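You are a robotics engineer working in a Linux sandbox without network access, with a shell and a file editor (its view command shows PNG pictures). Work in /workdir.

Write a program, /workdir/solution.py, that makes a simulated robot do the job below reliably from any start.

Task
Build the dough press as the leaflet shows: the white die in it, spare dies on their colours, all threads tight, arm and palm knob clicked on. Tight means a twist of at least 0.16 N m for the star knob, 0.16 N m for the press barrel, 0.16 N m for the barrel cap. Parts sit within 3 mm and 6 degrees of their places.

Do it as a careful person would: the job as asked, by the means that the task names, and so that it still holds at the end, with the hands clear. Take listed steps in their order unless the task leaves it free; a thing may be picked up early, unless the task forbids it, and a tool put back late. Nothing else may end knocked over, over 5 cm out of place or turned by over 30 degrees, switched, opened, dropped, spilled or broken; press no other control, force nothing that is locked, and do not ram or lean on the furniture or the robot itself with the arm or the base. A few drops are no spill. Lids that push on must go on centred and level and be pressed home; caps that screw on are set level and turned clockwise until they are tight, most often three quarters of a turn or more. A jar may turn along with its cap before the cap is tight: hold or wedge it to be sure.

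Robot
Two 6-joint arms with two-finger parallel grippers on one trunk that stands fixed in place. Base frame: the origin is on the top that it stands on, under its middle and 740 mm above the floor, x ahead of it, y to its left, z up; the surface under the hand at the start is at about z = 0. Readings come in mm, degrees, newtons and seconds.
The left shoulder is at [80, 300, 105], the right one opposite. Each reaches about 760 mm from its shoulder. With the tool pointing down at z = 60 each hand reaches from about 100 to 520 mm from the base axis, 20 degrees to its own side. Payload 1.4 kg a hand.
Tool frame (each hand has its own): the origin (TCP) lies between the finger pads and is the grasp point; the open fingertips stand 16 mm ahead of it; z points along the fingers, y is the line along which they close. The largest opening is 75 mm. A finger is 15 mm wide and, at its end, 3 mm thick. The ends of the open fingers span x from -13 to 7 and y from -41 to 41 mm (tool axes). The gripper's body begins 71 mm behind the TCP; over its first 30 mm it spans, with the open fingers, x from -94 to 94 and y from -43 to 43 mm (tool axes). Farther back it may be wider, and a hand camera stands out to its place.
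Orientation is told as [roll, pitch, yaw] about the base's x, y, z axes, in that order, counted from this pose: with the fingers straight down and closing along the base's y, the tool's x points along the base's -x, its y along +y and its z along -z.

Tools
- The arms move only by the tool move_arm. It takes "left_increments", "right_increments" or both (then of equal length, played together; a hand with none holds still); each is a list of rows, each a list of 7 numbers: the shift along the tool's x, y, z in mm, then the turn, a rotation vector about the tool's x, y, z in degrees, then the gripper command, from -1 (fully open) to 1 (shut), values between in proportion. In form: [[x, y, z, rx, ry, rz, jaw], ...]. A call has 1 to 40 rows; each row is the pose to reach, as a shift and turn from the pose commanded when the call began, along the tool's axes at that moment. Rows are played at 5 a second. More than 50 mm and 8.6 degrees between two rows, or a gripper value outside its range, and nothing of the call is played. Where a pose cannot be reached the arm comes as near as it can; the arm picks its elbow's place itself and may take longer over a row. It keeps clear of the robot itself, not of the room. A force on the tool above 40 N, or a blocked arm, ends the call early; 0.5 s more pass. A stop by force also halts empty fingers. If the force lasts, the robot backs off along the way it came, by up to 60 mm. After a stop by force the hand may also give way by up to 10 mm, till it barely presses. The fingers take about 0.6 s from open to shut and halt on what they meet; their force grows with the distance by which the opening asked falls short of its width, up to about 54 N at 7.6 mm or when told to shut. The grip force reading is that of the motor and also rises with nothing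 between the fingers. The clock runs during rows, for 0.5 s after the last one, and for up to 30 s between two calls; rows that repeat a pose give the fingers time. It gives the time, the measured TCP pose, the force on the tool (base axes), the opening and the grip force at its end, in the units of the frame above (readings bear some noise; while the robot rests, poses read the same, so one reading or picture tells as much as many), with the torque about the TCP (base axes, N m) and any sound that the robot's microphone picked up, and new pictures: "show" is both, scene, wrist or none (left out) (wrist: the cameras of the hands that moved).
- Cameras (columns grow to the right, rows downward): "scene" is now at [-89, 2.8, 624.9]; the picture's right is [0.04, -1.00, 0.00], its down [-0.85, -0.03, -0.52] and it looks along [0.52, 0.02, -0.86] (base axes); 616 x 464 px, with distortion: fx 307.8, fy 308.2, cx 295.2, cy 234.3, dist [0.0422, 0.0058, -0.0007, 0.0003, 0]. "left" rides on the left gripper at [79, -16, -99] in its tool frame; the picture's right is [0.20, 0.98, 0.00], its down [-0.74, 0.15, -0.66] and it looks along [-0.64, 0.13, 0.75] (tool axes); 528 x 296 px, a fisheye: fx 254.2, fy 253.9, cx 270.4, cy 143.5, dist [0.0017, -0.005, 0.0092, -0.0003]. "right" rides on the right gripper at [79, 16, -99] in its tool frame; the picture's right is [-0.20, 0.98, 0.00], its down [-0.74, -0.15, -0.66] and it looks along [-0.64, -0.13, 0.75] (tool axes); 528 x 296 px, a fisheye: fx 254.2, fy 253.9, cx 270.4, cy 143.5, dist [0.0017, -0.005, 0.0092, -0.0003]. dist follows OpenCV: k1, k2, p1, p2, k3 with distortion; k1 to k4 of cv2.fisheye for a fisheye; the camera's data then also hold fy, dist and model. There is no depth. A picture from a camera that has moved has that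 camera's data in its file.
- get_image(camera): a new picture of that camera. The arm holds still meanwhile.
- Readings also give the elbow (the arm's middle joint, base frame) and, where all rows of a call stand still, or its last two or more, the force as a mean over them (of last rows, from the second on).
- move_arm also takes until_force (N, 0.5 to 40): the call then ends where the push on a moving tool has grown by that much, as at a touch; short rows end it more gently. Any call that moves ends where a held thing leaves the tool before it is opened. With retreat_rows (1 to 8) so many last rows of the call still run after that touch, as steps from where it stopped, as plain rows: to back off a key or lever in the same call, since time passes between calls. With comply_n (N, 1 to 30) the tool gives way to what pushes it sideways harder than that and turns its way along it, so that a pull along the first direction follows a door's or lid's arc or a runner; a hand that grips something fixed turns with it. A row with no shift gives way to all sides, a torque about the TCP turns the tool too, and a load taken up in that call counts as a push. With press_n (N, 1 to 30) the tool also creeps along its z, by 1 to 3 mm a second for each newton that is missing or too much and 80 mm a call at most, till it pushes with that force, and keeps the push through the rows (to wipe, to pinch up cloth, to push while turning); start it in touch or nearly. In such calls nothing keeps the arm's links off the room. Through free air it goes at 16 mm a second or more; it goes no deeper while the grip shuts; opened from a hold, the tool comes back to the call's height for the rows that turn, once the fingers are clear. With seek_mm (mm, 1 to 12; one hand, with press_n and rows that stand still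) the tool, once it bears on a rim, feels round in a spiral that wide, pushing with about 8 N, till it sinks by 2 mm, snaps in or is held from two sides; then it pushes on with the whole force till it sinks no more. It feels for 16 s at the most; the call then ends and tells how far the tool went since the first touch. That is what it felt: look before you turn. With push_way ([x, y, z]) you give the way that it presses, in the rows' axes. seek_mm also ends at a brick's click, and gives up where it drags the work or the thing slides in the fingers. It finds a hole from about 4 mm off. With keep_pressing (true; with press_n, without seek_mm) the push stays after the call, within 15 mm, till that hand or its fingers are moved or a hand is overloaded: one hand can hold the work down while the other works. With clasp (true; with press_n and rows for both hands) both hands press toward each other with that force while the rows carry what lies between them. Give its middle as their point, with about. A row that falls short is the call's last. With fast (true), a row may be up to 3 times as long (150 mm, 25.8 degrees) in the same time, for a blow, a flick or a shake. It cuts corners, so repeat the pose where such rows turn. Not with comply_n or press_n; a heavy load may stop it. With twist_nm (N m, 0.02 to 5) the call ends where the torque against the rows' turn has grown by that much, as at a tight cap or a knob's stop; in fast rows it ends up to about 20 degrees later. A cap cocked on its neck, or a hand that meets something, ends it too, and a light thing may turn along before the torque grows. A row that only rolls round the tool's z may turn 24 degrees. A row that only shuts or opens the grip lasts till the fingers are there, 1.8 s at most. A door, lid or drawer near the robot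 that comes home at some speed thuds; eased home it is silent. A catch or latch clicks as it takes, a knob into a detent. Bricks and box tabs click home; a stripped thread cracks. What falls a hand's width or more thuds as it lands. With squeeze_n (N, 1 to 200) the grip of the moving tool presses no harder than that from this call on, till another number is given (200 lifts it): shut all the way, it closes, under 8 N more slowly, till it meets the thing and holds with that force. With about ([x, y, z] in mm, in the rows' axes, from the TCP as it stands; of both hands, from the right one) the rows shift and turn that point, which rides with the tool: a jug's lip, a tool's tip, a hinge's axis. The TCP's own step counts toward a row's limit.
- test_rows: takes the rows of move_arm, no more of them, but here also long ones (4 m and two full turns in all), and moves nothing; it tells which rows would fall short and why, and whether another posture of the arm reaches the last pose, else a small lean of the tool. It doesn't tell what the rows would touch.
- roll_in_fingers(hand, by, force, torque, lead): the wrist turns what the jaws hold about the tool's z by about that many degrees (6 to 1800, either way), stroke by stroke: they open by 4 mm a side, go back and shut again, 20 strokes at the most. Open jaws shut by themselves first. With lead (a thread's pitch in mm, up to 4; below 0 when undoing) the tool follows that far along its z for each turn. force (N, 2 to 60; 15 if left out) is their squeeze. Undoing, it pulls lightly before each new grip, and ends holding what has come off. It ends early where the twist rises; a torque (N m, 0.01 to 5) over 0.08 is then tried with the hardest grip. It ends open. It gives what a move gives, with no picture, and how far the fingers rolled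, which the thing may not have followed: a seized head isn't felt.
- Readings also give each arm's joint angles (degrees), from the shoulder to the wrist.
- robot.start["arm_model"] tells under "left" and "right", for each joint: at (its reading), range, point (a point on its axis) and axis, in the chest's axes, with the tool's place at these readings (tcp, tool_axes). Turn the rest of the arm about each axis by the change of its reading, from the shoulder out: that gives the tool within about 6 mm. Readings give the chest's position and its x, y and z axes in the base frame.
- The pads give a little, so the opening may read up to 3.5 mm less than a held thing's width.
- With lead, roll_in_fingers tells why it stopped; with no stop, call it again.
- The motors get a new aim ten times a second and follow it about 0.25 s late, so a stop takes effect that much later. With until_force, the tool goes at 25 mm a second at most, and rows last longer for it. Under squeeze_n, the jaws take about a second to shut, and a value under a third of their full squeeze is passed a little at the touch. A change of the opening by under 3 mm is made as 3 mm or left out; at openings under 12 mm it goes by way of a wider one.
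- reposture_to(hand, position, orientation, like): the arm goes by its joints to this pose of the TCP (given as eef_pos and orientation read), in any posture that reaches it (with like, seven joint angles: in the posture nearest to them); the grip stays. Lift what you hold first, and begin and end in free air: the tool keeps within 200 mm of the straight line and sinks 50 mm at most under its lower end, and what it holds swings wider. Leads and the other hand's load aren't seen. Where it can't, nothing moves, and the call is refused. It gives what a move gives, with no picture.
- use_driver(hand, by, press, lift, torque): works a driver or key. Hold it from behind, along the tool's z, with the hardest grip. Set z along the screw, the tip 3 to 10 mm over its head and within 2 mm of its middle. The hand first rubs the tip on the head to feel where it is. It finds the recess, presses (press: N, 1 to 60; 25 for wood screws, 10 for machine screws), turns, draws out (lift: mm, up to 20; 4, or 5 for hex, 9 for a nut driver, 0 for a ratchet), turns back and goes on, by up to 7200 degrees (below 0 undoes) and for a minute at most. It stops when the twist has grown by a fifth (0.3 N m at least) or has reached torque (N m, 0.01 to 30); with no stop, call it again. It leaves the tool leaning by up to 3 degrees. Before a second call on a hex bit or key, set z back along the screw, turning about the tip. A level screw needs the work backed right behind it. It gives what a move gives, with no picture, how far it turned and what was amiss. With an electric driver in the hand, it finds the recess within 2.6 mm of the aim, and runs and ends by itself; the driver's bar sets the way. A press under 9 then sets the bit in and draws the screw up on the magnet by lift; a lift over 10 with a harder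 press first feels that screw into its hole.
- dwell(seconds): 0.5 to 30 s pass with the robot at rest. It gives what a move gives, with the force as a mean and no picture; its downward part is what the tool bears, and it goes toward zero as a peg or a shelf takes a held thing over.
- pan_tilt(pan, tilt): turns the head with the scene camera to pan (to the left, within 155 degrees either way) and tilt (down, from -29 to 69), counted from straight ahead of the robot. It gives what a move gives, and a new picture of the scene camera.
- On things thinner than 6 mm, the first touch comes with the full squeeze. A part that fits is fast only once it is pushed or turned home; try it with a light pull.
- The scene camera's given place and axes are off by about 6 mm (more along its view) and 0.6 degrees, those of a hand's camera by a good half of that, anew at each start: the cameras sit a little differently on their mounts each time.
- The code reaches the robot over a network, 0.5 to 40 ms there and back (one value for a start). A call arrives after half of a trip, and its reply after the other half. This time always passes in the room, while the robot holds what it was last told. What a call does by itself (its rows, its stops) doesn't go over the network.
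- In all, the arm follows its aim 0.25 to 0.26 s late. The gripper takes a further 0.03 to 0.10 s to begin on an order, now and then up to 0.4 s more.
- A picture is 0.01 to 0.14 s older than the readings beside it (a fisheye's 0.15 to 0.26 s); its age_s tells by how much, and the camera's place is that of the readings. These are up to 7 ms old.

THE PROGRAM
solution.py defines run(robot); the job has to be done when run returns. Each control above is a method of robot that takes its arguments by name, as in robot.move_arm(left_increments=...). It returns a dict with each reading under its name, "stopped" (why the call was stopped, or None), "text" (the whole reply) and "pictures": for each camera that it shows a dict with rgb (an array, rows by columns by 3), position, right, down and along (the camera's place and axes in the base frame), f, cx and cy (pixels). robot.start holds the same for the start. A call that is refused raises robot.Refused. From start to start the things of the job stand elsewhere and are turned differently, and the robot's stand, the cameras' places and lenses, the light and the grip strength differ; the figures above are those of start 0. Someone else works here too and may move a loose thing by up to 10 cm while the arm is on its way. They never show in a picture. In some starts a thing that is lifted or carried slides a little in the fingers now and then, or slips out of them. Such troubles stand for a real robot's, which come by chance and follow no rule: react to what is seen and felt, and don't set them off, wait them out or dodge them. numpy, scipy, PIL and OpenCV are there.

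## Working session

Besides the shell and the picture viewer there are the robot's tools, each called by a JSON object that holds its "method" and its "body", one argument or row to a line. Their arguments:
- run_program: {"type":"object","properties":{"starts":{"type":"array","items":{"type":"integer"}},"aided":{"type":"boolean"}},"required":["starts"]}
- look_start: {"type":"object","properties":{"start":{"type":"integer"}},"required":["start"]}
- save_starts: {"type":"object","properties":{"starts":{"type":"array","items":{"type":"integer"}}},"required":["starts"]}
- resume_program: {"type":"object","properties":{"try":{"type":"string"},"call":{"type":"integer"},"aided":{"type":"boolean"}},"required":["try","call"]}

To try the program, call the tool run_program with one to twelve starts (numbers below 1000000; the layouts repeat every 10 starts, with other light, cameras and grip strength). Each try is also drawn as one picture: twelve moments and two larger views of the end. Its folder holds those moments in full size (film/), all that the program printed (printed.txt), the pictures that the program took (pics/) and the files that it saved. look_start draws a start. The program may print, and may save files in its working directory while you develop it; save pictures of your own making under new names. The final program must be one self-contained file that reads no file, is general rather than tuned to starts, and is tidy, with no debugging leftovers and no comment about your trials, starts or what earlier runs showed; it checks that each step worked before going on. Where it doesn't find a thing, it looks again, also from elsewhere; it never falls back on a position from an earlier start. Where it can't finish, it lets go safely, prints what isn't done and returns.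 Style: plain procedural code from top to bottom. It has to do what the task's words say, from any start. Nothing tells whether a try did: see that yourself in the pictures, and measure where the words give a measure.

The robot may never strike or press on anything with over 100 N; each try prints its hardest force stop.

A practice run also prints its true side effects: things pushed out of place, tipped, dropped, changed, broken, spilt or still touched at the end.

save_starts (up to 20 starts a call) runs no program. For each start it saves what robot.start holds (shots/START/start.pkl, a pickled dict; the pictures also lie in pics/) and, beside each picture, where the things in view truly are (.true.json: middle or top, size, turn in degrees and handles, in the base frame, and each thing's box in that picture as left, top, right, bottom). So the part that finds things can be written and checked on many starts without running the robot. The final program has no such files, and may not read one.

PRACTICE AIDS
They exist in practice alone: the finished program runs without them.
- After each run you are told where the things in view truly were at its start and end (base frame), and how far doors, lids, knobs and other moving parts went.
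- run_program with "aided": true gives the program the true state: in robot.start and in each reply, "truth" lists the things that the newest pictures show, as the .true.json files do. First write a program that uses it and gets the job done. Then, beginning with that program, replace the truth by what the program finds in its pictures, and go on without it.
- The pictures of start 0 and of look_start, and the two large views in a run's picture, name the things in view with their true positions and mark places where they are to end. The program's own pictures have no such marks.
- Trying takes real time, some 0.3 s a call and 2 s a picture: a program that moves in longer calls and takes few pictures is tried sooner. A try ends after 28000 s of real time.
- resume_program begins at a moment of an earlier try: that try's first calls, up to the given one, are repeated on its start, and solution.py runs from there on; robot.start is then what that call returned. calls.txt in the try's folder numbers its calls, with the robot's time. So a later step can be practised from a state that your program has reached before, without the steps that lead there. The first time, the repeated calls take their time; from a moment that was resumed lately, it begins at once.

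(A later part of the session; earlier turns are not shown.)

```bash
cd /workdir/runs/021_start210; n=$(grep -n ">> fit_part star" log.txt | head -1 | cut -d: -f1); sed -n "$n,\$p" log.txt | grep -v spot | cut -c1-230 | sed -n '1,8p;38,100p'
```

```text
[222 345s] >> fit_part star knob
[222 345s] SNAP star knob
[222 345s] >> plan star knob
[222 345s] << plan star knob ('right', 30, 36, None)
[222 345s] >> grasp star knob right .
[223 351s]    move l 10 {'fast': True} [353.3 299.6 510.8] e [  0. -35.  95.  15.  91.   1.] F [-1.3, -1.2, -5.0] [0.07, 0.08, -0.07] op 75.0 
[224 355s]    move r 14 {'fast': True} [ 388.5 -314.    45. ] e [ -3.  -0. 125.  25.  87.  -1.] F [-0.9, 1.8, 3.2] [-0.08, 0.1, -0.11] op 75.0 
[226 357s]    move r 7 {'fast': True} [ 384.7 -316.    40.3] e [ -3.  -1. 127.  24.  87.  -2.] F [-2.1, -0.3, 1.8] [-0.04, -0.05, -0.04] op 75.0 
[249 386s]    move r 4 {'fast': False} [268.8 151.3 133.6] e [ 62.  34.  58.  57.  74. -21.] F [3.8, 4.5, 6.6] [-0.14, 0.03, -0.04] op 34.7 
[249 386s]       want [-1.9 -0.2 10.4] got [-1.8  0.1  7.6] tilt [ 1. -0.] f [ 0  0 -4] lead [-0.3  0.7  0.2  1.9  0.8 -1.5]
[251 386s]   == STUDY star knob [-1.2  0.5  6.1] tilt [0.6 0. ] sd [0.59, 0.32, 0.38] star knob c=[272.0, 157.0, 124.0] yaw -119.0 tilt 0 (call 251)
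[252 388s]    move r 1 {'fast': False, 'squeeze_n': 22} [269.1 150.9 132.7] e [ 62.  34.  58.  57.  74. -21.] F [1.3, -0.5, 3.1] [-0.07, 0.18, 0.02] op 35.0 
[253 392s]    move r 15 {'fast': False, 'twist_nm': 0.3} [262.  154.  131.6] e [ 70.  48.  34.  80. 115.  60.] F [-1.4, -12.8, -4.5] [0.13, -0.05, 0.13] op 35.0 
[253 392s]       swing -80 short -0.6 [ 1.6 -1.5  4.6] h 5.8 tq [0.13, -0.05, 0.13] grip 22.4 
[254 393s]    move r 1 {'fast': False, 'squeeze_n': 200} [261.9 154.4 131.4] e [ 71.  48.  33.  80. 115.  60.] F [0.4, -1.9, 1.2] [-0.06, -0.06, 0.0] op 56.0 
[255 396s]    move r 11 {'fast': True} [270.3 151.9 133.9] e [ 61.  47.  35.  79.  62. -52.] F [-7.8, -9.1, -5.7] [0.03, -0.09, -0.05] op 56.0 
[256 397s]    move r 4 {'fast': False} [269.4 152.7 131.3] e [ 61.  48.  34.  80.  63. -53.] F [-8.0, -9.9, -5.4] [0.07, 0.09, -0.02] op 56.0 
[257 398s]    move r 3 {'fast': False} [273.  152.3 131.5] e [ 60.  49.  32.  81.  63. -53.] F [0.0, 0.2, 1.0] [0.04, 0.01, 0.08] op 56.0 
[258 399s]    move r 1 {'fast': False} [271.1 152.6 125. ] e [ 61.  49.  33.  80.  63. -53.] F [5.4, 7.0, 4.2] [-0.06, -0.02, 0.02] op 56.0 
[259 401s]    move r 1 {'fast': False, 'squeeze_n': 22} [271.9 153.8 122.9] e [ 60.  48.  35.  79.  63. -53.] F [-0.5, 0.7, -1.6] [0.2, -0.18, -0.02] op 34.7 
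[260 407s]    move r 20 {'fast': False, 'twist_nm': 0.3} [264.3 154.6 123.4] e [ 70.  50.  31.  81. 113.  59.] F [-1.9, -12.0, -8.2] [0.07, 0.13, 0.11] op 34.6 
[260 407s]       swing -110 short -0.6 [ 3.6 -1.  -6.3] h 5.5 tq [0.07, 0.13, 0.11] grip 17.6 
[261 408s]    move r 1 {'fast': False, 'squeeze_n': 200} [261.2 154.9 124.4] e [ 70.  50.  31.  81. 113.  59.] F [-1.7, -8.1, -2.9] [0.06, 0.02, 0.1] op 56.5 
[262 411s]    move r 11 {'fast': True} [272.6 151.3 134.9] e [ 61.  47.  35.  79.  63. -53.] F [-7.8, -11.1, -5.9] [-0.02, -0.03, -0.06] op 56.5 
[263 412s]    move r 3 {'fast': False} [273.  151.7 130.3] e [ 60.  48.  34.  80.  63. -54.] F [-5.5, -6.3, -3.2] [0.03, 0.04, -0.06] op 56.5 
[264 413s]    move r 3 {'fast': False} [269.4 153.1 130.6] e [ 61.  48.  33.  80.  63. -53.] F [0.6, -0.3, 1.5] [0.04, 0.04, 0.03] op 56.5 
[265 414s]    move r 1 {'fast': False} [270.4 152.8 130.7] e [ 61.  48.  33.  80.  63. -53.] F [0.6, 0.8, 1.2] [-0.08, -0.04, 0.03] op 56.5 
[266 416s]    move r 1 {'fast': False, 'squeeze_n': 22} [271.  153.9 122.8] e [ 61.  48.  35.  79.  63. -53.] F [1.5, 3.5, 0.3] [-0.05, 0.07, 0.01] op 35.0 
[267 422s]    move r 20 {'fast': False, 'twist_nm': 0.3} [264.1 153.8 123.4] e [ 70.  50.  31.  81. 113.  59.] F [-2.4, -12.9, -9.5] [0.14, 0.04, 0.11] op 35.0 
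[267 422s]       swing -110 short -0.1 [ 3.  -1.7 -6.2] h 5.1 tq [0.14, 0.04, 0.11] grip 20.4 
[268 423s]    move r 1 {'fast': False, 'squeeze_n': 200} [264.8 154.4 129.6] e [ 70.  50.  29.  82. 114.  59.] F [-1.2, -8.5, -3.2] [0.08, 0.03, 0.07] op 56.0 
[269 425s]    move r 11 {'fast': True} [272.8 151.2 133.5] e [ 61.  47.  35.  79.  63. -53.] F [-8.2, -10.0, -4.7] [0.04, -0.1, -0.02] op 56.0 
[270 426s]    move r 3 {'fast': False} [271.3 151.3 130. ] e [ 60.  48.  34.  80.  63. -54.] F [-6.7, -10.2, -5.3] [0.05, 0.0, -0.03] op 56.0 
[271 428s]    move r 3 {'fast': False} [271.5 150.8 130.2] e [ 60.  48.  34.  80.  63. -53.] F [-6.9, -9.0, -3.1] [0.09, -0.03, 0.07] op 56.0 
[272 428s]    move r 1 {'fast': False} [270.5 151.7 127.9] e [ 60.  48.  35.  80.  63. -53.] F [3.9, 5.4, 4.3] [-0.06, 0.02, 0.02] op 56.0 
[273 430s]    move r 1 {'fast': False, 'squeeze_n': 22} [272.2 153.9 122.9] e [ 60.  48.  36.  78.  63. -53.] F [3.2, 3.3, 1.3] [-0.04, -0.02, -0.01] op 35.2 
[274 436s]    move r 20 {'fast': False, 'twist_nm': 0.3} [264.3 154.1 123.6] e [ 70.  50.  31.  81. 113.  59.] F [-0.2, -5.3, -5.3] [0.1, 0.09, 0.11] op 35.0 
[274 436s]       swing -110 short 0.0 [ 2.5 -1.4 -6.1] h 4.7 tq [0.1, 0.09, 0.11] grip 19.6 
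[275 437s]    move r 1 {'fast': False, 'squeeze_n': 200} [265.3 153.5 123.3] e [ 70.  50.  30.  82. 114.  59.] F [3.6, 8.3, 3.7] [-0.06, 0.08, 0.11] op 56.2 
[276 440s]    move r 11 {'fast': True} [274.8 150.1 133.2] e [ 61.  46.  36.  78.  63. -53.] F [-7.7, -10.0, -6.6] [0.06, -0.04, -0.09] op 56.2 
[277 442s]    move r 4 {'fast': False} [270.1 152.5 129.4] e [ 61.  48.  35.  80.  63. -54.] F [-8.0, -9.6, -6.0] [0.09, 0.02, -0.03] op 56.2 
[278 443s]    move r 3 {'fast': False} [271.4 152.2 131. ] e [ 60.  49.  32.  81.  63. -54.] F [0.9, 0.8, 1.4] [-0.01, 0.05, 0.05] op 56.2 
[279 444s]    move r 1 {'fast': False} [270.3 153.3 127.1] e [ 61.  48.  33.  80.  63. -53.] F [3.3, 4.8, 4.6] [-0.07, 0.01, 0.01] op 56.2 
[280 445s]    move r 1 {'fast': False, 'squeeze_n': 22} [272.  154.3 128.7] e [ 61.  48.  34.  80.  63. -53.] F [-6.8, -9.2, 0.2] [0.05, -0.05, 0.01] op 34.4 
[281 451s]    move r 20 {'fast': False, 'twist_nm': 0.3} [265.3 154.5 128.7] e [ 70.  49.  31.  81. 114.  59.] F [-3.4, -12.0, -3.9] [0.4, -0.01, 0.12] op 34.4 
[281 451s]       swing -110 short -0.3 [ 3.1 -0.5 -1. ] h 4.3 tq [0.4, -0.01, 0.12] grip 21.3 
[282 452s]    move r 1 {'fast': False, 'squeeze_n': 200} [264.7 154.4 133.8] e [ 70.  49.  30.  82. 114.  59.] F [1.0, 1.6, 2.3] [0.0, 0.1, 0.05] op 56.3 
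[283 454s]    move r 11 {'fast': True} [275.4 151.  133.3] e [ 61.  47.  35.  79.  63. -53.] F [-7.8, -10.3, -6.0] [-0.02, -0.06, -0.06] op 56.3 
[284 456s]    move r 3 {'fast': False} [271.3 153.  131.1] e [ 61.  47.  35.  79.  63. -54.] F [-6.9, -8.6, -4.5] [0.01, -0.08, -0.06] op 56.3 
[285 457s]    move r 3 {'fast': False} [272.2 152.1 130.3] e [ 60.  47.  35.  79.  63. -53.] F [-1.7, -1.5, 0.6] [-0.06, -0.09, 0.09] op 56.3 
[286 457s]    move r 1 {'fast': False} [271.7 151.9 125.4] e [ 60.  47.  36.  79.  63. -53.] F [3.3, 4.7, 2.3] [-0.07, 0.05, 0.04] op 56.3 
[287 459s]    move r 1 {'fast': False, 'squeeze_n': 22} [272.3 153.3 125.2] e [ 60.  47.  37.  78.  63. -53.] F [-3.3, -4.9, -0.7] [-0.07, 0.09, 0.09] op 35.0 
[288 464s]    move r 20 {'fast': False, 'twist_nm': 0.3} [264.  154.1 125.5] e [ 70.  49.  32.  80. 114.  59.] F [-2.7, -12.3, -4.5] [0.05, 0.14, 0.13] op 35.0 
[288 464s]       swing -110 short 0.1 [ 1.5 -1.1 -4.2] h 3.9 tq [0.05, 0.14, 0.13] grip 20.1 
[289 465s]    move r 1 {'fast': False, 'squeeze_n': 200} [266.1 153.2 129.2] e [ 70.  49.  31.  81. 114.  59.] F [-1.7, -8.4, -4.3] [0.07, 0.0, 0.08] op 56.2 
[290 467s]    move r 11 {'fast': True} [274.6 151.  132.4] e [ 61.  46.  37.  78.  63. -53.] F [-7.8, -10.1, -6.0] [0.02, -0.07, -0.07] op 56.2 
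[291 469s]    move r 4 {'fast': False} [271.7 151.5 130.4] e [ 60.  47.  36.  79.  63. -54.] F [-7.2, -11.5, -6.1] [-0.01, -0.09, -0.1] op 56.2 
[292 470s]    move r 3 {'fast': False} [271.7 152.1 130.2] e [ 60.  47.  35.  79.  63. -53.] F [-1.5, -0.6, 0.4] [-0.04, -0.12, 0.0] op 56.2 
[293 471s]    move r 1 {'fast': False} [271.5 152.1 127.3] e [ 60.  47.  35.  79.  63. -53.] F [2.7, 4.8, 3.7] [-0.07, 0.04, 0.03] op 56.2 
[294 472s]    move r 1 {'fast': False, 'squeeze_n': 22} [272.7 153.6 123.3] e [ 60.  47.  36.  78.  63. -53.] F [5.9, 9.1, 5.5] [-0.09, -0.04, -0.03] op 35.0 
[295 477s]    move r 20 {'fast': False, 'twist_nm': 0.3} [264.3 154.2 123.3] e [ 70.  50.  31.  81. 113.  59.] F [-0.2, -8.9, -6.8] [0.17, 0.08, 0.13] op 35.0 
[295 477s]       swing -110 short -0.2 [ 2.3 -1.3 -6.4] h 3.6 tq [0.17, 0.08, 0.13] grip 19.6 
[296 478s]    move r 1 {'fast': False, 'squeeze_n': 200} [264.7 153.8 124. ] e [ 70.  50.  31.  81. 114.  59.] F [-1.4, -7.7, -4.0] [0.04, 0.07, 0.06] op 56.2 
[297 481s]    move r 11 {'fast': True} [277.3 151.1 131.3] e [ 61.  46.  36.  78.  63. -53.] F [-3.7, -4.4, -2.6] [-0.02, -0.04, -0.1] op 56.2 
[298 482s]    move r 3 {'fast': False} [271.7 153.2 130.1] e [ 60.  47.  35.  79.  63. -54.] F [-8.2, -10.4, -5.3] [-0.01, -0.07, -0.06] op 56.2 
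[299 483s]    move r 3 {'fast': False} [272.5 151.6 129.2] e [ 60.  48.  34.  80.  63. -54.] F [-1.2, -1.5, 0.1] [0.02, 0.02, 0.04] op 56.2 
[300 484s]    move r 1 {'fast': False} [271.8 151.5 125. ] e [ 60.  48.  35.  80.  63. -54.] F [2.8, 4.1, 2.6] [-0.08, 0.01, 0.04] op 56.2 
[301 486s]    move r 1 {'fast': False, 'squeeze_n': 22} [272.7 153.3 125.2] e [ 60.  48.  35.  79.  63. -54.] F [2.4, 4.7, 3.0] [-0.12, 0.04, 0.03] op 34.4 
[302 490s]    move r 20 {'fast': False, 'twist_nm': 0.3} [263.9 153.9 125.1] e [ 70.  49.  32.  81. 113.  59.] F [-1.7, -9.3, -6.4] [0.01, 0.18, 0.15] op 34.4 
[302 490s]       swing -110 short 0.0 [ 2.  -1.6 -4.6] h 3.2 tq [0.01, 0.18, 0.15] grip 22.2 
[303 491s]    move r 1 {'fast': False, 'squeeze_n': 200} [266.1 153.1 125.9] e [ 70.  49.  31.  81. 114.  59.] F [0.9, 1.1, 1.0] [0.01, 0.08, 0.06] op 56.3 
```

```bash
cd /workdir/runs; for d in 018_* 019_*; do echo == $d; grep -E "swing|>> fit_part (star|barrel)|<< plan (star|barrel)" $d/log.txt | awk '{ $1="";$2=""; print }' | cut -c1-110 | sed -e 's/grip [0-9.]*//' | head -48; done 2>/dev/null | head -120
```

```text
== 018_*
== 019_start200
== 019_start201
== 019_start202
  >> fit_part star knob
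  << plan star knob ('left', 10, 36, None)
  swing -105 short 0.0 [-0.7 0.2 7.3] h 7.5 tq [0.07, -0.02, 0.1] 
  swing -200 short 0.8 [-1.7 0.9 5. ] h 6.7 tq [0.07, 0.05, 0.09] 
  swing -200 short 0.4 [-1.7 0.7 4. ] h 5.9 tq [0.2, 0.35, 0.08] 
  swing -200 short 0.9 [-2.5 1.1 3.8] h 5.0 tq [0.19, 0.15, 0.1] 
  swing -200 short 0.6 [-2.1 1.2 2.6] h 4.2 tq [0.11, 0.13, 0.08] 
  swing -200 short 6.4 [-1.3 0.6 1.9] h 3.4 tq [0.27, 0.18, -0.16]  STOP
  swing -2 short 0.6 [-0.9 0.5 1.7] h 3.4 tq [-0.1, 0.67, 0.12] 
  swing -2 short 0.4 [-1.1 0.6 1.7] h 3.4 tq [-0.08, 0.72, 0.17] 
  swing -2 short 0.3 [-1.1 0.5 1.8] h 3.4 tq [-0.03, 0.68, 0.13] 
  swing -2 short 0.2 [-0.6 -0.3 2.2] h 3.4 tq [0.06, 0.63, 0.15] 
  swing -2 short -0.3 [-1.9 -0.3 2.3] h 3.4 tq [0.34, 0.7, 0.15] 
  swing -200 short 7.4 [-1.8 0.5 1.3] h 2.6 tq [0.29, 0.52, -0.25]  STOP
  swing -2 short 1.7 [-1.4 0.5 1.4] h 2.6 tq [-0.02, 1.12, 0.21] 
  swing -2 short 1.0 [-1.6 0.3 1.8] h 2.6 tq [-0.08, 1.15, 0.26] 
  swing -2 short 0.7 [-1.5 0.3 2. ] h 2.6 tq [-0.08, 0.93, 0.24] 
  swing -2 short 1.4 [-1.4 0.2 2.1] h 2.6 tq [-0.01, 0.91, 0.23] 
  swing -2 short 0.7 [-1.6 0.8 1.5] h 2.6 tq [0.09, 0.78, 0.25] 
  swing -200 short 86.2 [-1.6 -2.3 1.8] h 1.8 tq [-0.38, 0.41, -0.16]  STOP
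  swing -2 short 0.8 [-2.2 2. 1.9] h 2.1 tq [-0.48, 0.09, 0.14] 
  swing -2 short 0.4 [-2.1 2. 1.8] h 2.1 tq [-0.79, 0.32, 0.13] 
  swing -2 short 0.7 [-2. 2. 1.8] h 2.1 tq [-0.82, 0.69, 0.16] 
  swing -2 short 0.6 [-2.1 1.4 1.7] h 2.1 tq [-0.65, 0.43, 0.19] 
  swing -2 short 0.5 [-2. 1.4 1.7] h 2.1 tq [-0.71, 0.58, 0.17] 
  swing -200 short 178.7 [-1.9 3.1 1.1] h 1.3 tq [-0.19, -0.22, -0.11]  STOP
  swing -2 short 0.7 [ 3.7 -4.1 1.3] h 2.0 tq [-0.14, -0.63, 0.2] 
  swing -2 short 0.8 [ 3.7 -4.2 1.3] h 2.0 tq [-0.26, -0.64, 0.16] 
  swing -2 short 1.4 [ 3.8 -3.9 1.2] h 2.0 tq [-0.22, -0.58, 0.32] 
  swing -2 short 2.1 [ 4. -4.1 1.2] h 2.0 tq [-0.22, -0.66, 0.31] 
  swing -2 short 2.1 [ 4.4 -5.1 1.2] h 2.0 tq [-0.26, -0.58, 0.34] 
  >> fit_part star knob
  swing -110 short 0.6 [-2. -0.4 2.4] h 3.2 tq [-0.22, -0.13, 0.07] 
  swing -220 short 0.8 [-1.9 -0.5 1.9] h 2.2 tq [-0.14, 0.05, 0.11] 
  swing -220 short 1.5 [-2.9 -1. 1. ] h 1.3 tq [0.01, -0.03, 0.24] 
  swing -220 short -172.6 [-1.8 0.5 0.5] h 0.4 tq [-0.08, -0.03, -0.41]  STOP
  swing -2 short 1.7 [ 2.4 -0.3 0.6] h 1.2 tq [-0.08, -0.05, 0.36] 
  swing -2 short 1.9 [ 1.9 -0.2 0.6] h 1.2 tq [-0.05, -0.04, 0.51] 
  >> fit_part barrel
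  << plan barrel ('left', 50, 53, None)
  << plan barrel ('left', 50, 53, None)
  swing -90 short 0.2 [ 0.4 -0.9 5.3] h 5.2 tq [0.17, 0.18, 0.04] 
  swing -140 short 0.1 [ 0.1 -1.3 2.3] h 4.4 tq [0.15, 0.14, 0.02] 
  swing -140 short -0.1 [-0.3 -1.1 1.4] h 3.6 tq [0.12, 0.15, 0.06] 
  swing -140 short 0.2 [-0.8 -1.2 0.2] h 2.8 tq [0.12, 0.12, 0.09] 
  swing -140 short -0.2 [-0.9 -1. -1.1] h 2.1 tq [0.17, -0.01, 0.09] 
  swing -140 short -0.4 [ 0.5 -1.4 -1.1] h 1.3 tq [0.09, -0.03, 0.01] 
  swing -140 short 0.1 [-0.8 -1.2 -1.9] h 0.5 tq [0.12, 0.1, 0.02] 
== 019_start203
```

```bash
cd /workdir/runs/019_start202; n=$(grep -n ">> fit_part star" log.txt | head -1 | cut -d: -f1); sed -n "$n,\$p" log.txt | grep -v spot | cut -c1-210 | grep -A42 "swing -200 short 0.6"; cat printed.txt | head -20
```

```text
[383 624s]       swing -200 short 0.6 [-2.1  1.2  2.6] h 4.2 tq [0.11, 0.13, 0.08] grip 17.4 
[384 625s]    move l 1 {'fast': False, 'squeeze_n': 200} [319.3 294.3 126. ] e [   2.   -4.  107.   78.   78. -107.] F [-4.0, -0.3, -2.4] [0.09, -0.01, 0.06] op 56.5 
[385 628s]    move l 13 {'fast': True} [318.3 290.2 125.3] e [ -0.   1. 102.  81. 102.  87.] F [-6.6, -2.0, -4.2] [-0.04, -0.02, -0.07] op 56.5 
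[386 630s]    move l 1 {'fast': False, 'squeeze_n': 22} [319.  289.5 126. ] e [ -0.   2. 102.  82. 102.  90.] F [-5.7, -0.5, 0.4] [0.07, -0.13, -0.07] op 35.6 
[387 638s]    move l 30 {'fast': False, 'twist_nm': 0.25} [319.7 293.7 125.8] e [   2.   -4.  107.   77.   78. -102.] F [1.9, 0.1, 2.1] [0.27, 0.18, -0.16] op 35.3 stopped in row 30 (left hand): the torque grew
[387 638s]       swing -200 short 6.4 [-1.3  0.6  1.9] h 3.4 tq [0.27, 0.18, -0.16] grip 17.4 STOP
[388 639s]    repo l 0  [319.3 295.1 125.6] e [   2.   -4.  107.   77.   78. -101.] F [-0.3, -0.3, 0.9] [-0.01, -0.01, 0.08] op 35.3 
[389 639s]    move l 1 {'fast': False, 'squeeze_n': 200} [319.3 295.1 125.6] e [   2.   -4.  107.   77.   78. -101.] F [-0.3, -0.1, 0.6] [0.0, 0.04, 0.11] op 34.9 
[390 640s]    move l 3 {'fast': False} [319.  293.3 125.5] e [   2.   -4.  107.   77.   78. -102.] F [3.3, 0.7, -0.3] [-0.1, 0.67, 0.12] op 34.9 
[390 640s]       swing -2 short 0.6 [-0.9  0.5  1.7] h 3.4 tq [-0.1, 0.67, 0.12] grip 55.2 
[391 642s]    move l 3 {'fast': False} [319.3 294.8 125.5] e [   2.   -4.  107.   78.   78. -104.] F [1.3, 2.1, -4.0] [-0.08, 0.72, 0.17] op 34.9 
[391 642s]       swing -2 short 0.4 [-1.1  0.6  1.7] h 3.4 tq [-0.08, 0.72, 0.17] grip 55.4 
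[392 643s]    move l 3 {'fast': False} [319.2 294.6 125.5] e [   3.   -4.  107.   78.   78. -106.] F [2.1, 2.2, -4.1] [-0.03, 0.68, 0.13] op 34.9 
[392 643s]       swing -2 short 0.3 [-1.1  0.5  1.8] h 3.4 tq [-0.03, 0.68, 0.13] grip 54.9 
[393 644s]    move l 3 {'fast': False} [318.8 295.6 125.9] e [   2.   -4.  107.   78.   78. -107.] F [-0.1, 0.1, -6.0] [0.06, 0.63, 0.15] op 34.9 
[393 644s]       swing -2 short 0.2 [-0.6 -0.3  2.2] h 3.4 tq [0.06, 0.63, 0.15] grip 55.0 
[394 645s]    move l 3 {'fast': False} [318.5 295.9 126. ] e [   2.   -4.  107.   79.   78. -110.] F [-1.0, -1.2, -5.6] [0.34, 0.7, 0.15] op 34.9 
[394 645s]       swing -2 short -0.3 [-1.9 -0.3  2.3] h 3.4 tq [0.34, 0.7, 0.15] grip 56.0 
[395 646s]    move l 1 {'fast': False} [319.2 294.4 125.7] e [   2.   -4.  107.   79.   78. -110.] F [1.8, 0.5, 0.0] [0.15, 0.86, -0.07] op 34.9 
[396 647s]    move l 1 {'fast': False, 'squeeze_n': 200} [319.8 294.3 126.1] e [   2.   -4.  107.   79.   78. -110.] F [-0.7, -0.1, 0.2] [-0.02, 0.01, 0.02] op 55.8 
[397 650s]    move l 13 {'fast': True} [319.6 289.3 124.9] e [  0.   2. 102.  81. 102.  88.] F [-6.0, -1.3, -3.5] [-0.04, -0.05, -0.03] op 55.8 
[398 652s]    move l 1 {'fast': False, 'squeeze_n': 22} [319.1 288.4 125.6] e [  0.   2. 102.  81. 102.  90.] F [-5.9, 0.4, -0.4] [0.01, -0.12, -0.1] op 34.9 
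[399 663s]    move l 30 {'fast': False, 'twist_nm': 0.25} [319.4 294.1 125.2] e [   2.   -4.  107.   77.   78. -100.] F [1.0, -0.8, 2.1] [0.29, 0.52, -0.25] op 34.6 stopped in row 29 (left hand): the torque gre
[399 663s]       swing -200 short 7.4 [-1.8  0.5  1.3] h 2.6 tq [0.29, 0.52, -0.25] grip 17.6 STOP
[400 664s]    repo l 0  [319.2 295.3 125. ] e [   2.   -4.  107.   77.   78. -100.] F [-1.2, -0.4, 0.8] [0.05, 0.19, 0.02] op 34.6 
[401 665s]    move l 1 {'fast': False, 'squeeze_n': 200} [319.1 295.3 125. ] e [   2.   -4.  107.   77.   78. -100.] F [1.0, -1.1, 0.2] [0.05, 0.58, 0.02] op 34.2 
[402 666s]    move l 3 {'fast': False} [318.9 293.4 125.2] e [   3.   -4.  107.   77.   78. -100.] F [6.6, 1.7, 4.7] [-0.02, 1.12, 0.21] op 34.2 
[402 666s]       swing -2 short 1.7 [-1.4  0.5  1.4] h 2.6 tq [-0.02, 1.12, 0.21] grip 55.4 
[403 668s]    move l 3 {'fast': False} [318.6 295.1 125.5] e [   2.   -4.  107.   77.   78. -103.] F [8.9, 0.8, 6.3] [-0.08, 1.15, 0.26] op 34.2 
[403 668s]       swing -2 short 1.0 [-1.6  0.3  1.8] h 2.6 tq [-0.08, 1.15, 0.26] grip 55.6 
[404 669s]    move l 3 {'fast': False} [318.9 295.  125.9] e [   3.   -4.  107.   78.   78. -104.] F [4.7, 0.8, -0.4] [-0.08, 0.93, 0.24] op 34.2 
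[404 669s]       swing -2 short 0.7 [-1.5  0.3  2. ] h 2.6 tq [-0.08, 0.93, 0.24] grip 55.7 
[405 670s]    move l 3 {'fast': False} [318.7 295.  125.8] e [   3.   -4.  107.   78.   78. -105.] F [3.2, 2.7, -2.2] [-0.01, 0.91, 0.23] op 34.2 
[405 670s]       swing -2 short 1.4 [-1.4  0.2  2.1] h 2.6 tq [-0.01, 0.91, 0.23] grip 55.5 
[406 671s]    move l 3 {'fast': False} [319.3 296.5 124.8] e [   2.   -3.  107.   79.   78. -108.] F [-1.5, -1.1, -0.6] [0.09, 0.78, 0.25] op 34.2 
[406 671s]       swing -2 short 0.7 [-1.6  0.8  1.5] h 2.6 tq [0.09, 0.78, 0.25] grip 55.0 
[407 672s]    move l 1 {'fast': False} [319.5 295.8 125.1] e [   2.   -3.  107.   79.   78. -108.] F [-1.2, -0.6, -0.2] [0.04, 0.62, 0.02] op 34.2 
[408 673s]    move l 1 {'fast': False, 'squeeze_n': 200} [322.  294.8 125.8] e [   2.   -3.  107.   78.   78. -108.] F [-2.3, -0.8, -0.3] [0.0, -0.07, 0.0] op 56.2 
[409 676s]    move l 13 {'fast': True} [318.7 289.2 124.9] e [  0.   1. 102.  81. 102.  88.] F [-5.2, -0.9, -3.7] [-0.07, -0.07, -0.04] op 56.2 
[410 678s]    move l 1 {'fast': False, 'squeeze_n': 22} [319.1 287.2 125.4] e [ -0.   1. 102.  81. 102.  90.] F [-3.8, -0.5, 1.7] [0.03, -0.06, -0.07] op 35.6 
[411 685s]    move l 30 {'fast': False, 'twist_nm': 0.25} [315.1 291.9 125.8] e [  3.  -5. 108.  65.  89. -20.] F [0.6, 1.8, 0.5] [-0.38, 0.41, -0.16] op 35.3 stopped in row 19 (left hand): the torque grew by t
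[411 685s]       swing -200 short 86.2 [-1.6 -2.3  1.8] h 1.8 tq [-0.38, 0.41, -0.16] grip 17.2 STOP
[412 686s]    repo l 0  [314.9 293.5 125.5] e [  3.  -5. 108.  65.  89. -19.] F [1.0, 0.0, -0.1] [-0.09, 0.04, 0.13] op 35.3 
[37] TROUBLE ('red die',) the red die is not in its place
[151] TROUBLE ('blue die',) the blue die is not in its place
[167] TROUBLE ('blue die',) missed the blue die
[289] TROUBLE ('press arm',) the press arm cannot be seated with this grip
[435] TROUBLE ('star knob',) the left arm stopped: stopped in row 19 (left hand): the held thing left the tool; the commanded pose is now the measured one
the dough press is built
[758] real 2547 s, sim 1360 s, cpu 150 s
```

```bash
cd /workdir/runs/019_start202; grep -A60 "^\[412 " log.txt | cut -c1-215 | grep -v "^\[4[0-3].*swing" | head -62; ls film; grep -n "STUDY star" log.txt | cut -c1-200
```

```text
[412 686s]    repo l 0  [314.9 293.5 125.5] e [  3.  -5. 108.  65.  89. -19.] F [1.0, 0.0, -0.1] [-0.09, 0.04, 0.13] op 35.3 
[413 687s]    move l 1 {'fast': False, 'squeeze_n': 200} [314.8 293.3 125.5] e [  3.  -5. 108.  65.  89. -19.] F [0.9, 1.0, 0.0] [-0.33, 0.24, 0.07] op 34.6 
[414 688s]    move l 3 {'fast': False} [315.1 292.8 125.7] e [  4.  -5. 108.  65.  89. -21.] F [3.5, 2.3, 4.9] [-0.48, 0.09, 0.14] op 34.6 
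[415 689s]    move l 3 {'fast': False} [315.  294.1 125.6] e [  4.  -5. 108.  66.  89. -23.] F [3.9, 4.2, 5.9] [-0.79, 0.32, 0.13] op 34.6 
[416 690s]    move l 3 {'fast': False} [315.1 294.1 125.6] e [  4.  -5. 108.  65.  89. -24.] F [6.8, 3.1, 5.8] [-0.82, 0.69, 0.16] op 34.6 
[417 691s]    move l 3 {'fast': False} [315.3 293.3 125.4] e [  4.  -5. 108.  66.  88. -26.] F [5.2, 4.0, 5.5] [-0.65, 0.43, 0.19] op 34.6 
[418 692s]    move l 3 {'fast': False} [315.3 293.8 125.4] e [  4.  -5. 109.  66.  88. -27.] F [5.2, 5.7, 5.5] [-0.71, 0.58, 0.17] op 34.9 
[419 693s]    move l 1 {'fast': False} [315.  294.2 125.3] e [  4.  -5. 108.  66.  88. -27.] F [0.7, 1.6, 2.1] [-0.57, 0.43, 0.04] op 34.9 
[420 694s]    move l 1 {'fast': False, 'squeeze_n': 200} [316.4 294.  125.9] e [  4.  -5. 108.  65.  88. -27.] F [1.7, 1.4, -0.1] [0.03, 0.02, -0.07] op 55.8 
[421 697s]    move l 9 {'fast': True} [319.7 287.7 124.7] e [  0.   2. 102.  81. 102.  90.] F [-5.8, -0.7, -2.9] [-0.06, -0.05, -0.07] op 55.8 
[422 699s]    move l 1 {'fast': False, 'squeeze_n': 22} [319.1 286.5 125. ] e [  0.   2. 102.  81. 102.  91.] F [-4.7, -0.9, 0.0] [0.03, -0.03, 0.0] op 35.3 
[423 701s]    move l 30 {'fast': False, 'twist_nm': 0.25} [320.7 292.5 125. ] e [  1.   0. 103.  76. 104.  69.] F [-1.3, 2.2, 2.0] [-0.19, -0.22, -0.11] op 35.6 stopped in row 5 (left hand): the torque grew by the a
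[424 702s]    repo l 0  [320.2 294.1 124.8] e [  1.   0. 103.  76. 104.  71.] F [0.1, -0.2, -0.3] [0.06, -0.12, 0.19] op 35.3 
[425 703s]    move l 1 {'fast': False, 'squeeze_n': 200} [320.4 294.7 124.9] e [  1.   0. 103.  76. 104.  70.] F [0.6, -0.8, 0.7] [-0.08, -0.43, 0.15] op 34.6 
[426 704s]    move l 3 {'fast': False} [320.9 293.8 125.3] e [  1.   0. 103.  76. 104.  68.] F [-0.6, 1.9, -4.1] [-0.14, -0.63, 0.2] op 34.6 
[427 705s]    move l 3 {'fast': False} [321.  294.9 125. ] e [  1.   0. 103.  76. 104.  67.] F [-1.1, 3.2, -3.8] [-0.26, -0.64, 0.16] op 34.2 
[428 706s]    move l 3 {'fast': False} [320.6 295.  124.7] e [  1.   0. 103.  75. 104.  66.] F [4.1, 4.0, 2.1] [-0.22, -0.58, 0.32] op 34.2 
[429 707s]    move l 3 {'fast': False} [321.3 295.2 125.1] e [  1.   0. 103.  75. 104.  65.] F [-0.6, 4.9, -4.3] [-0.22, -0.66, 0.31] op 34.2 
[430 708s]    move l 3 {'fast': False} [322.  295.6 124.9] e [  1.   0. 104.  75. 104.  63.] F [1.2, 4.2, -5.7] [-0.26, -0.58, 0.34] op 34.2 
[431 709s]    move l 1 {'fast': False} [323.1 296.7 124.4] e [  1.   0. 104.  74. 104.  64.] F [-0.6, 1.1, -0.5] [-0.17, -0.57, 0.07] op 34.2 
[432 710s]    move l 1 {'fast': False, 'squeeze_n': 200} [322.8 296.4 125. ] e [  1.   0. 103.  74. 104.  64.] F [1.9, 0.2, 1.3] [0.05, 0.06, 0.03] op 56.2 
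[433 712s]    move l 4 {'fast': True} [318.6 290.8 123.3] e [  0.   1. 103.  80. 103.  89.] F [-6.0, 0.0, -2.7] [0.01, -0.02, -0.05] op 56.2 
[434 714s]    move l 1 {'fast': False, 'squeeze_n': 22} [320.2 289.3 124.2] e [  0.   1. 102.  81. 103.  91.] F [-3.5, -0.1, -0.1] [0.04, -0.03, -0.09] op 34.9 
[435 720s]    move l 30 {'fast': True, 'twist_nm': 0.25} [341.6 276.8 126. ] e [  5.  -4. 108.  60.  84. -31.] F [-0.1, 0.1, 0.1] [-0.05, -0.06, -0.05] op 0.0 stopped in row 19 (left hand): the held thing left the t
[435 720s] TROUBLE ('star knob',) the left arm stopped: stopped in row 19 (left hand): the held thing left the tool; the commanded pose is now the measured one
[435 720s] >> withdraw left
[436 721s]    repo l 0  [341.7 277.5 125.7] e [  5.  -4. 108.  60.  84. -31.] F [0.4, 0.2, 0.0] [-0.01, 0.0, -0.02] op 0.0 
[437 722s]    move l 1 {'fast': False} [341.8 277.4 125.2] e [  5.  -4. 109.  59.  84. -31.] F [-0.8, 0.2, -0.8] [-0.01, -0.03, 0.02] op 0.0 
[438 723s]    move l 1 {'fast': False, 'squeeze_n': 200} [341.5 277.3 125.3] e [  5.  -4. 109.  59.  84. -31.] F [1.0, -0.1, 2.1] [-0.01, 0.05, -0.02] op 18.0 
[439 725s]    move l 8 {'fast': False} [329.8 285.7 165. ] e [  3.  -6. 101.  69.  83. -32.] F [0.4, -1.7, -4.1] [0.03, -0.09, 0.09] op 18.0 
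[439 725s] << withdraw left 
[439 725s] >> withdraw right
[439 725s] << withdraw right 
[439 725s] >> survey
[440 727s]    move l 9 {'fast': True} [337.8 302.3 520.4] e [ -1. -36.  94.  17.  89.  -1.] F [0.1, -2.2, -4.1] [0.09, 0.13, -0.03] op 18.0 
[441 728s]    pan_ r 0 {'pan': 25.0, 'tilt': 58.0} [ 348.8 -300.2  512.8] e [  1. -36.  96.  13.  90.   1.] F [-0.3, -1.0, 0.6] [0.02, 0.04, 0.0] op 74.9 
[441 728s] spot stand scene True m 0.90 n 359 s 1.6 d [-0.   0.1 -0.  -0.   0.  -0.1] err [-1.2 -3.1  0.3] tilt 0/0
[442 731s]    pan_ r 0 {'pan': 20.283535095343655, 'tilt': 57.0} [ 348.8 -300.2  512.8] e [  1. -36.  96.  13.  90.   1.] F [-1.1, -0.5, 0.1] [0.01, 0.0, -0.02] op 74.9 
[442 731s] spot stand scene True m 0.89 n 368 s 1.8 d [-0.1  0.1 -0.  -0.   0.  -0. ] err [-1.1 -3.1  0.3] tilt 0/0
[442 731s] << survey 
[442 731s] >> fit_part star knob
[442 731s] SNAP star knob
[442 731s] >> take_hold_again star knob
[442 731s] >> grasp star knob left .
[443 735s]    move l 12 {'fast': True} [316.3 292.1 171. ] e [ 2. -2. 95. 77. 92. -0.] F [-0.7, 2.3, 2.1] [-0.05, -0.07, -0.02] op 74.9 
[444 735s] spot star knob left  True m 0.70 n 78 s 2.0 d [-1.  -0.  -4.  -0.7  1.4 -0. ] err [-0.7 -2.8  2.5] tilt 1/0
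[445 737s]    move l 4 {'fast': False} [315.3 292.7 151.7] e [ 1. -1. 99. 75. 90. -0.] F [0.5, -2.4, 2.6] [0.08, 0.1, 0.07] op 56.2 
[446 738s]    move l 6 {'fast': False} [319.2 292.1 131. ] e [  1.  -0. 103.  70.  90.  -1.] F [0.9, -1.7, 3.1] [0.08, 0.07, 0.06] op 56.2 
[447 740s]    move l 2 {'fast': False} [318.8 292.5 131.5] e [  1.  -0. 103.  70.  90.  -1.] F [-2.2, -2.4, -1.9] [-0.08, -0.03, 0.03] op 56.2 
[448 740s]    move l 2 {'fast': False} [316.3 292.8 131.5] e [  1.  -0. 103.  70.  90.  -1.] F [-5.4, -0.4, -4.7] [-0.05, -0.07, 0.04] op 56.2 
00_0s.png
01_71s.png
02_117s.png
03_231s.png
04_311s.png
05_459s.png
06_565s.png
07_731s.png
08_853s.png
09_1101s.png
10_1287s.png
11_1360s.png
773:[343 532s]   == STUDY star knob [ 0.3 -1.3 33.8] tilt [-1.7  2.4] sd [1.89, 3.08, 0.9] star knob c=[319.0, 295.0, 146.0] yaw 38.0 tilt 2 (call 343)
784:[346 535s]   == STUDY star knob [-3.1 -3.  16.6] tilt [-0.2  0.3] sd [1.87, 3.11, 1.09] star knob c=[317.0, 297.0, 129.0] yaw 38.0 tilt 0 (call 346)
797:[351 541s]   == STUDY star knob [-2.3 -1.9 16.6] tilt [-0.4  0.3] sd [1.84, 2.97, 0.79] star knob c=[318.0, 297.0, 129.0] yaw 38.0 tilt 1 (call 351)
803:[353 544s]   == STUDY star knob [-0.4 -1.2 12.1] tilt [-0.2  0.7] sd [1.86, 2.99, 0.84] star knob c=[319.0, 295.0, 124.0] yaw 38.0 tilt 0 (call 353)
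809:[355 546s]   == STUDY star knob [-0.3 -0.6 11.8] tilt [-1.5 -0.3] sd [1.7, 2.79, 0.72] star knob c=[319.0, 295.0, 124.0] yaw 39.0 tilt 0 (call 355)
815:[357 549s]   == STUDY star knob [-0.9 -0.4 11.7] tilt [-0.8 -0.3] sd [1.56, 2.57, 0.7] star knob c=[319.0, 295.0, 124.0] yaw 40.0 tilt 0 (call 357)
824:[360 552s]   == STUDY star knob [ 0.4 -0.6  9.6] tilt [1.7 2.8] sd [1.87, 3.04, 0.81] star knob c=[319.0, 295.0, 124.0] yaw 40.0 tilt 0 (call 360)
836:[364 555s]   == STUDY star knob [-0.2 -0.6  8. ] tilt [-0.2  0.9] sd [0.45, 0.39, 0.4] star knob c=[319.0, 295.0, 124.0] yaw 40.0 tilt 0 (call 364)
976:[453 744s]   == STUDY star knob [ 0.1 -2.3  3.6] tilt [-0.8  1.8] sd [0.75, 0.3, 0.67] star knob c=[320.0, 295.0, 119.0] yaw -121.0 tilt 0 (call 453)
1014:[478 804s]   == STUDY star knob [ 0.   0.4 -1.1] tilt [-0.8 -0.2] sd [0.27, 0.32, 0.36] star knob c=[320.0, 295.0, 117.0] yaw 38.0 tilt 0 (call 478)
1022:[480 804s]   == STUDY star knob [ 0.   0.5 -1.1] tilt [-1.2 -0.3] sd [0.26, 0.3, 0.3] star knob c=[320.0, 295.0, 117.0] yaw 38.0 tilt 0 (call 480)
```

```bash
cd /workdir; grep -n "'star knob': grips" dev/src_019/*.py; cat dev/sim.py | head -70
```

```text
dev/src_019/60_plan.py:19:         'star knob': grips([12], 8, STEEP, 36), 'barrel': grips([45, 60], 2, STEEP + (88,), 53), 'plunger': grips([88], 4, STEEP, 9.8),
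"""dry run of solution.py (dev build) with a simple kinematic world and oracle vision (finds crashes / logic errors): sim.py layout"""
import sys,pickle,os,numpy as np
i=int(sys.argv[1]);SV,ST,LTS=pickle.load(open('/tmp/ds.pkl','rb'));L=LTS[i]
R=pickle.load(open(f'/workdir/shots/{i}/start.pkl','rb'));os.makedirs(f'/tmp/dry{i}',exist_ok=True);os.chdir(f'/tmp/dry{i}')
src=open('/workdir/solution.py').read()
G={};exec(compile(src,'solution.py','exec'),G)
for k in 'shift turn twist untwist inv norm apply forward inverse DOWN SHAPES STEPS SIDE JOB LAG spread angle lean true_pose GRIPS PITCHES Rotation'.split(): globals()[k]=G[k]
HEAD={1:-123,2:-170,3:-46,4:73,5:12,6:79,7:45,8:-66,9:120};W={}
L.setdefault('white die',dict(centre=[553,441,6],yaw=0,size=[46,46,12]));L.setdefault('green die',dict(centre=[521,532,6],yaw=0,size=[46,46,12]));L.setdefault('leaflet',dict(centre=[560,100,0],yaw=-90))
for n,t in L.items():
    if n in SHAPES:
        P=true_pose(n,t)
        if n=='cleaning pin':P=shift(*t['centre'][:2],8.5)
        if n=='barrel' and t.get('tilt',0)>45:P=shift(*t['centre'])@turn('z',HEAD[i])@turn('y',93)@shift(z=-42.5)
        W[n]=P
seat=lambda n:W[STEPS[n][0]]@STEPS[n][1]
class Robot:
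    class Refused(Exception): pass
    def __init__(s):
        s.r=dict(R);s.start=dict(R);s.T={};s.q={};s.held={};s.left={};s.cam={};s.eye=G['given_pose'](R['pictures']['scene']);s.sp=R['pictures']['scene'];s.text=''
        for h in SIDE:
            a,b,c=R[h+'_orientation'];s.T[h]=shift(*R[h+'_eef_pos'])@turn('z',c)@turn('y',b)@turn('x',a)@DOWN;s.q[h]=inverse(h,s.T[h]);s.cam[h]=inv(s.T[h])@G['given_pose'](R['pictures'][h])
    def tool(s,h): return forward(h,s.q[h]+G['bend_terms'](h,s.q[h],inverse(h,s.T[h])-s.q[h])@G['BENDS'])
    def out(s,stopped=None,**k):
        for h in s.T: T=forward(h,s.q[h]);s.r[h+'_eef_pos']=T[:3,3].tolist();s.r[h+'_orientation']=Rotation.from_matrix((T@DOWN)[:3,:3]).as_euler('xyz',degrees=True).tolist()
        s.r.pop('pictures',0);t=s.text;s.text='';return dict(s.r,text=t,stopped=stopped,truth=[],**k)
    def move_arm(s,**k):
        stop=None
        for h in s.T:
            if h+'_increments' in k:
                w=np.array(k[h+'_increments']);T0=s.T[h];s.r['time']+=.2*len(w)+.5;s.r[h+'_wrist_torque']=[0,0,0.05]
                st=untwist(inv(twist(np.r_[np.zeros((1,6)),w[:-1,:6]]))@twist(w[:,:6]));lim=3 if k.get('fast') else 1
                if norm(st[:,:3],axis=1).max()>50*lim or norm(st[:,3:],axis=1).max()>8.6*lim or abs(w[:,6]).max()>1: raise s.Refused('rows too long')
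                for row in w:
                    s.T[h]=T0@twist(row[:6]);c=inverse(h,s.T[h]);before=s.tool(h);q0=s.q[h]
                    if h in s.held: c=c-G['lead_for'](h,s.q[h],0)
                    s.q[h]=np.clip(s.q[h],c-LAG,c+LAG)
                    if h in s.held:
                        n,g=s.held[h];d=inv(seat(n))@s.tool(h)@g;floor=0
                        if norm(d[:2,3])<12 and d[2,3]<30 and n in PITCHES:
                            s.left.setdefault(n,5.9);e=inv(before)@s.tool(h);r=angle(*(s.tool(h)@inv(before))[1::-1,0]);s.left[n]=s.left[n]+min(r,0)*PITCHES[n]/360;floor=max(s.left[n],0)
                            if s.left[n]<0:
                                s.r[h+'_wrist_torque']=[0,0,.6]
                                if 'twist_nm' in k: stop='the torque grew'
                        if norm(d[:2,3])<(40 if d[2,3]<0 else 12) and d[2,3]<floor and d[2,3]>-80 and (n,'near') in s.left:
                            if d[2,3]<-8 and STEPS[n][3]=='clicked': s.text='heard: snap'
                            s.q[h]=s.q[h]+inverse(h,seat(n)@shift(z=floor)@inv(shift(*d[:3,3]))@d@inv(g))-inverse(h,s.tool(h))
                        if norm(d[:2,3])<5 and d[2,3]<20: s.left[n,'near']=1
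                        W[n]=s.tool(h)@g
                        if stop: s.T[h]=forward(h,s.q[h]);break
                o=(1-w[-1,6])*37.5
                if o<1 and h not in s.held:
                    T=s.tool(h);c=[(norm(apply(inv(T)@W[n],np.array([g['pose']@[0,0,g['depth'],1]])[:,:3])[0]-(0,0,g['depth'])),n,g['width']) for n in GRIPS for g in GRIPS[n]];d,n,wd=min(c)
                    if d<8: s.held[h]=(n,inv(T)@W[n]);s.r[h+'_opening']=wd-1
                    else: s.r[h+'_opening']=0
                elif o>1:
                    s.r[h+'_opening']=o
                    if h in s.held:
                        n,g=s.held.pop(h);d=inv(seat(n))@W[n];yaw=turn('z',angle(d[1,0],d[0,0]))
                        if norm(d[:2,3])<6: W[n]=seat(n)@yaw@shift(z=max(0,s.left.get(n,0)))
                        else: W[n]=shift(*W[n][:2,3],G['support'](*W[n][:2,3])[0][0])@turn('z',angle(W[n][1,0],W[n][0,0]))
        return s.out(stop)
    def reposture_to(s,hand,**k): s.T[hand]=forward(hand,s.q[hand]);s.r['time']+=1;return s.out()
    def pan_tilt(s,**k): s.r['time']+=1;return s.out(pictures={'scene':s.sp})
    def get_image(s,camera): return {'pictures':{camera:R['pictures'][camera]},'text':'','stopped':None}
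rb=Robot()
def eye(c): return rb.eye if c=='scene camera' else rb.tool(c.split()[0])@rb.cam[c.split()[0]]
def match(name,picture,leeway):
    c=picture['camera'];T,_,cov=G['relative'](name,c);form=G['form_of'](name)
    if name in SIDE: true=inv(rb.cam[name])
```

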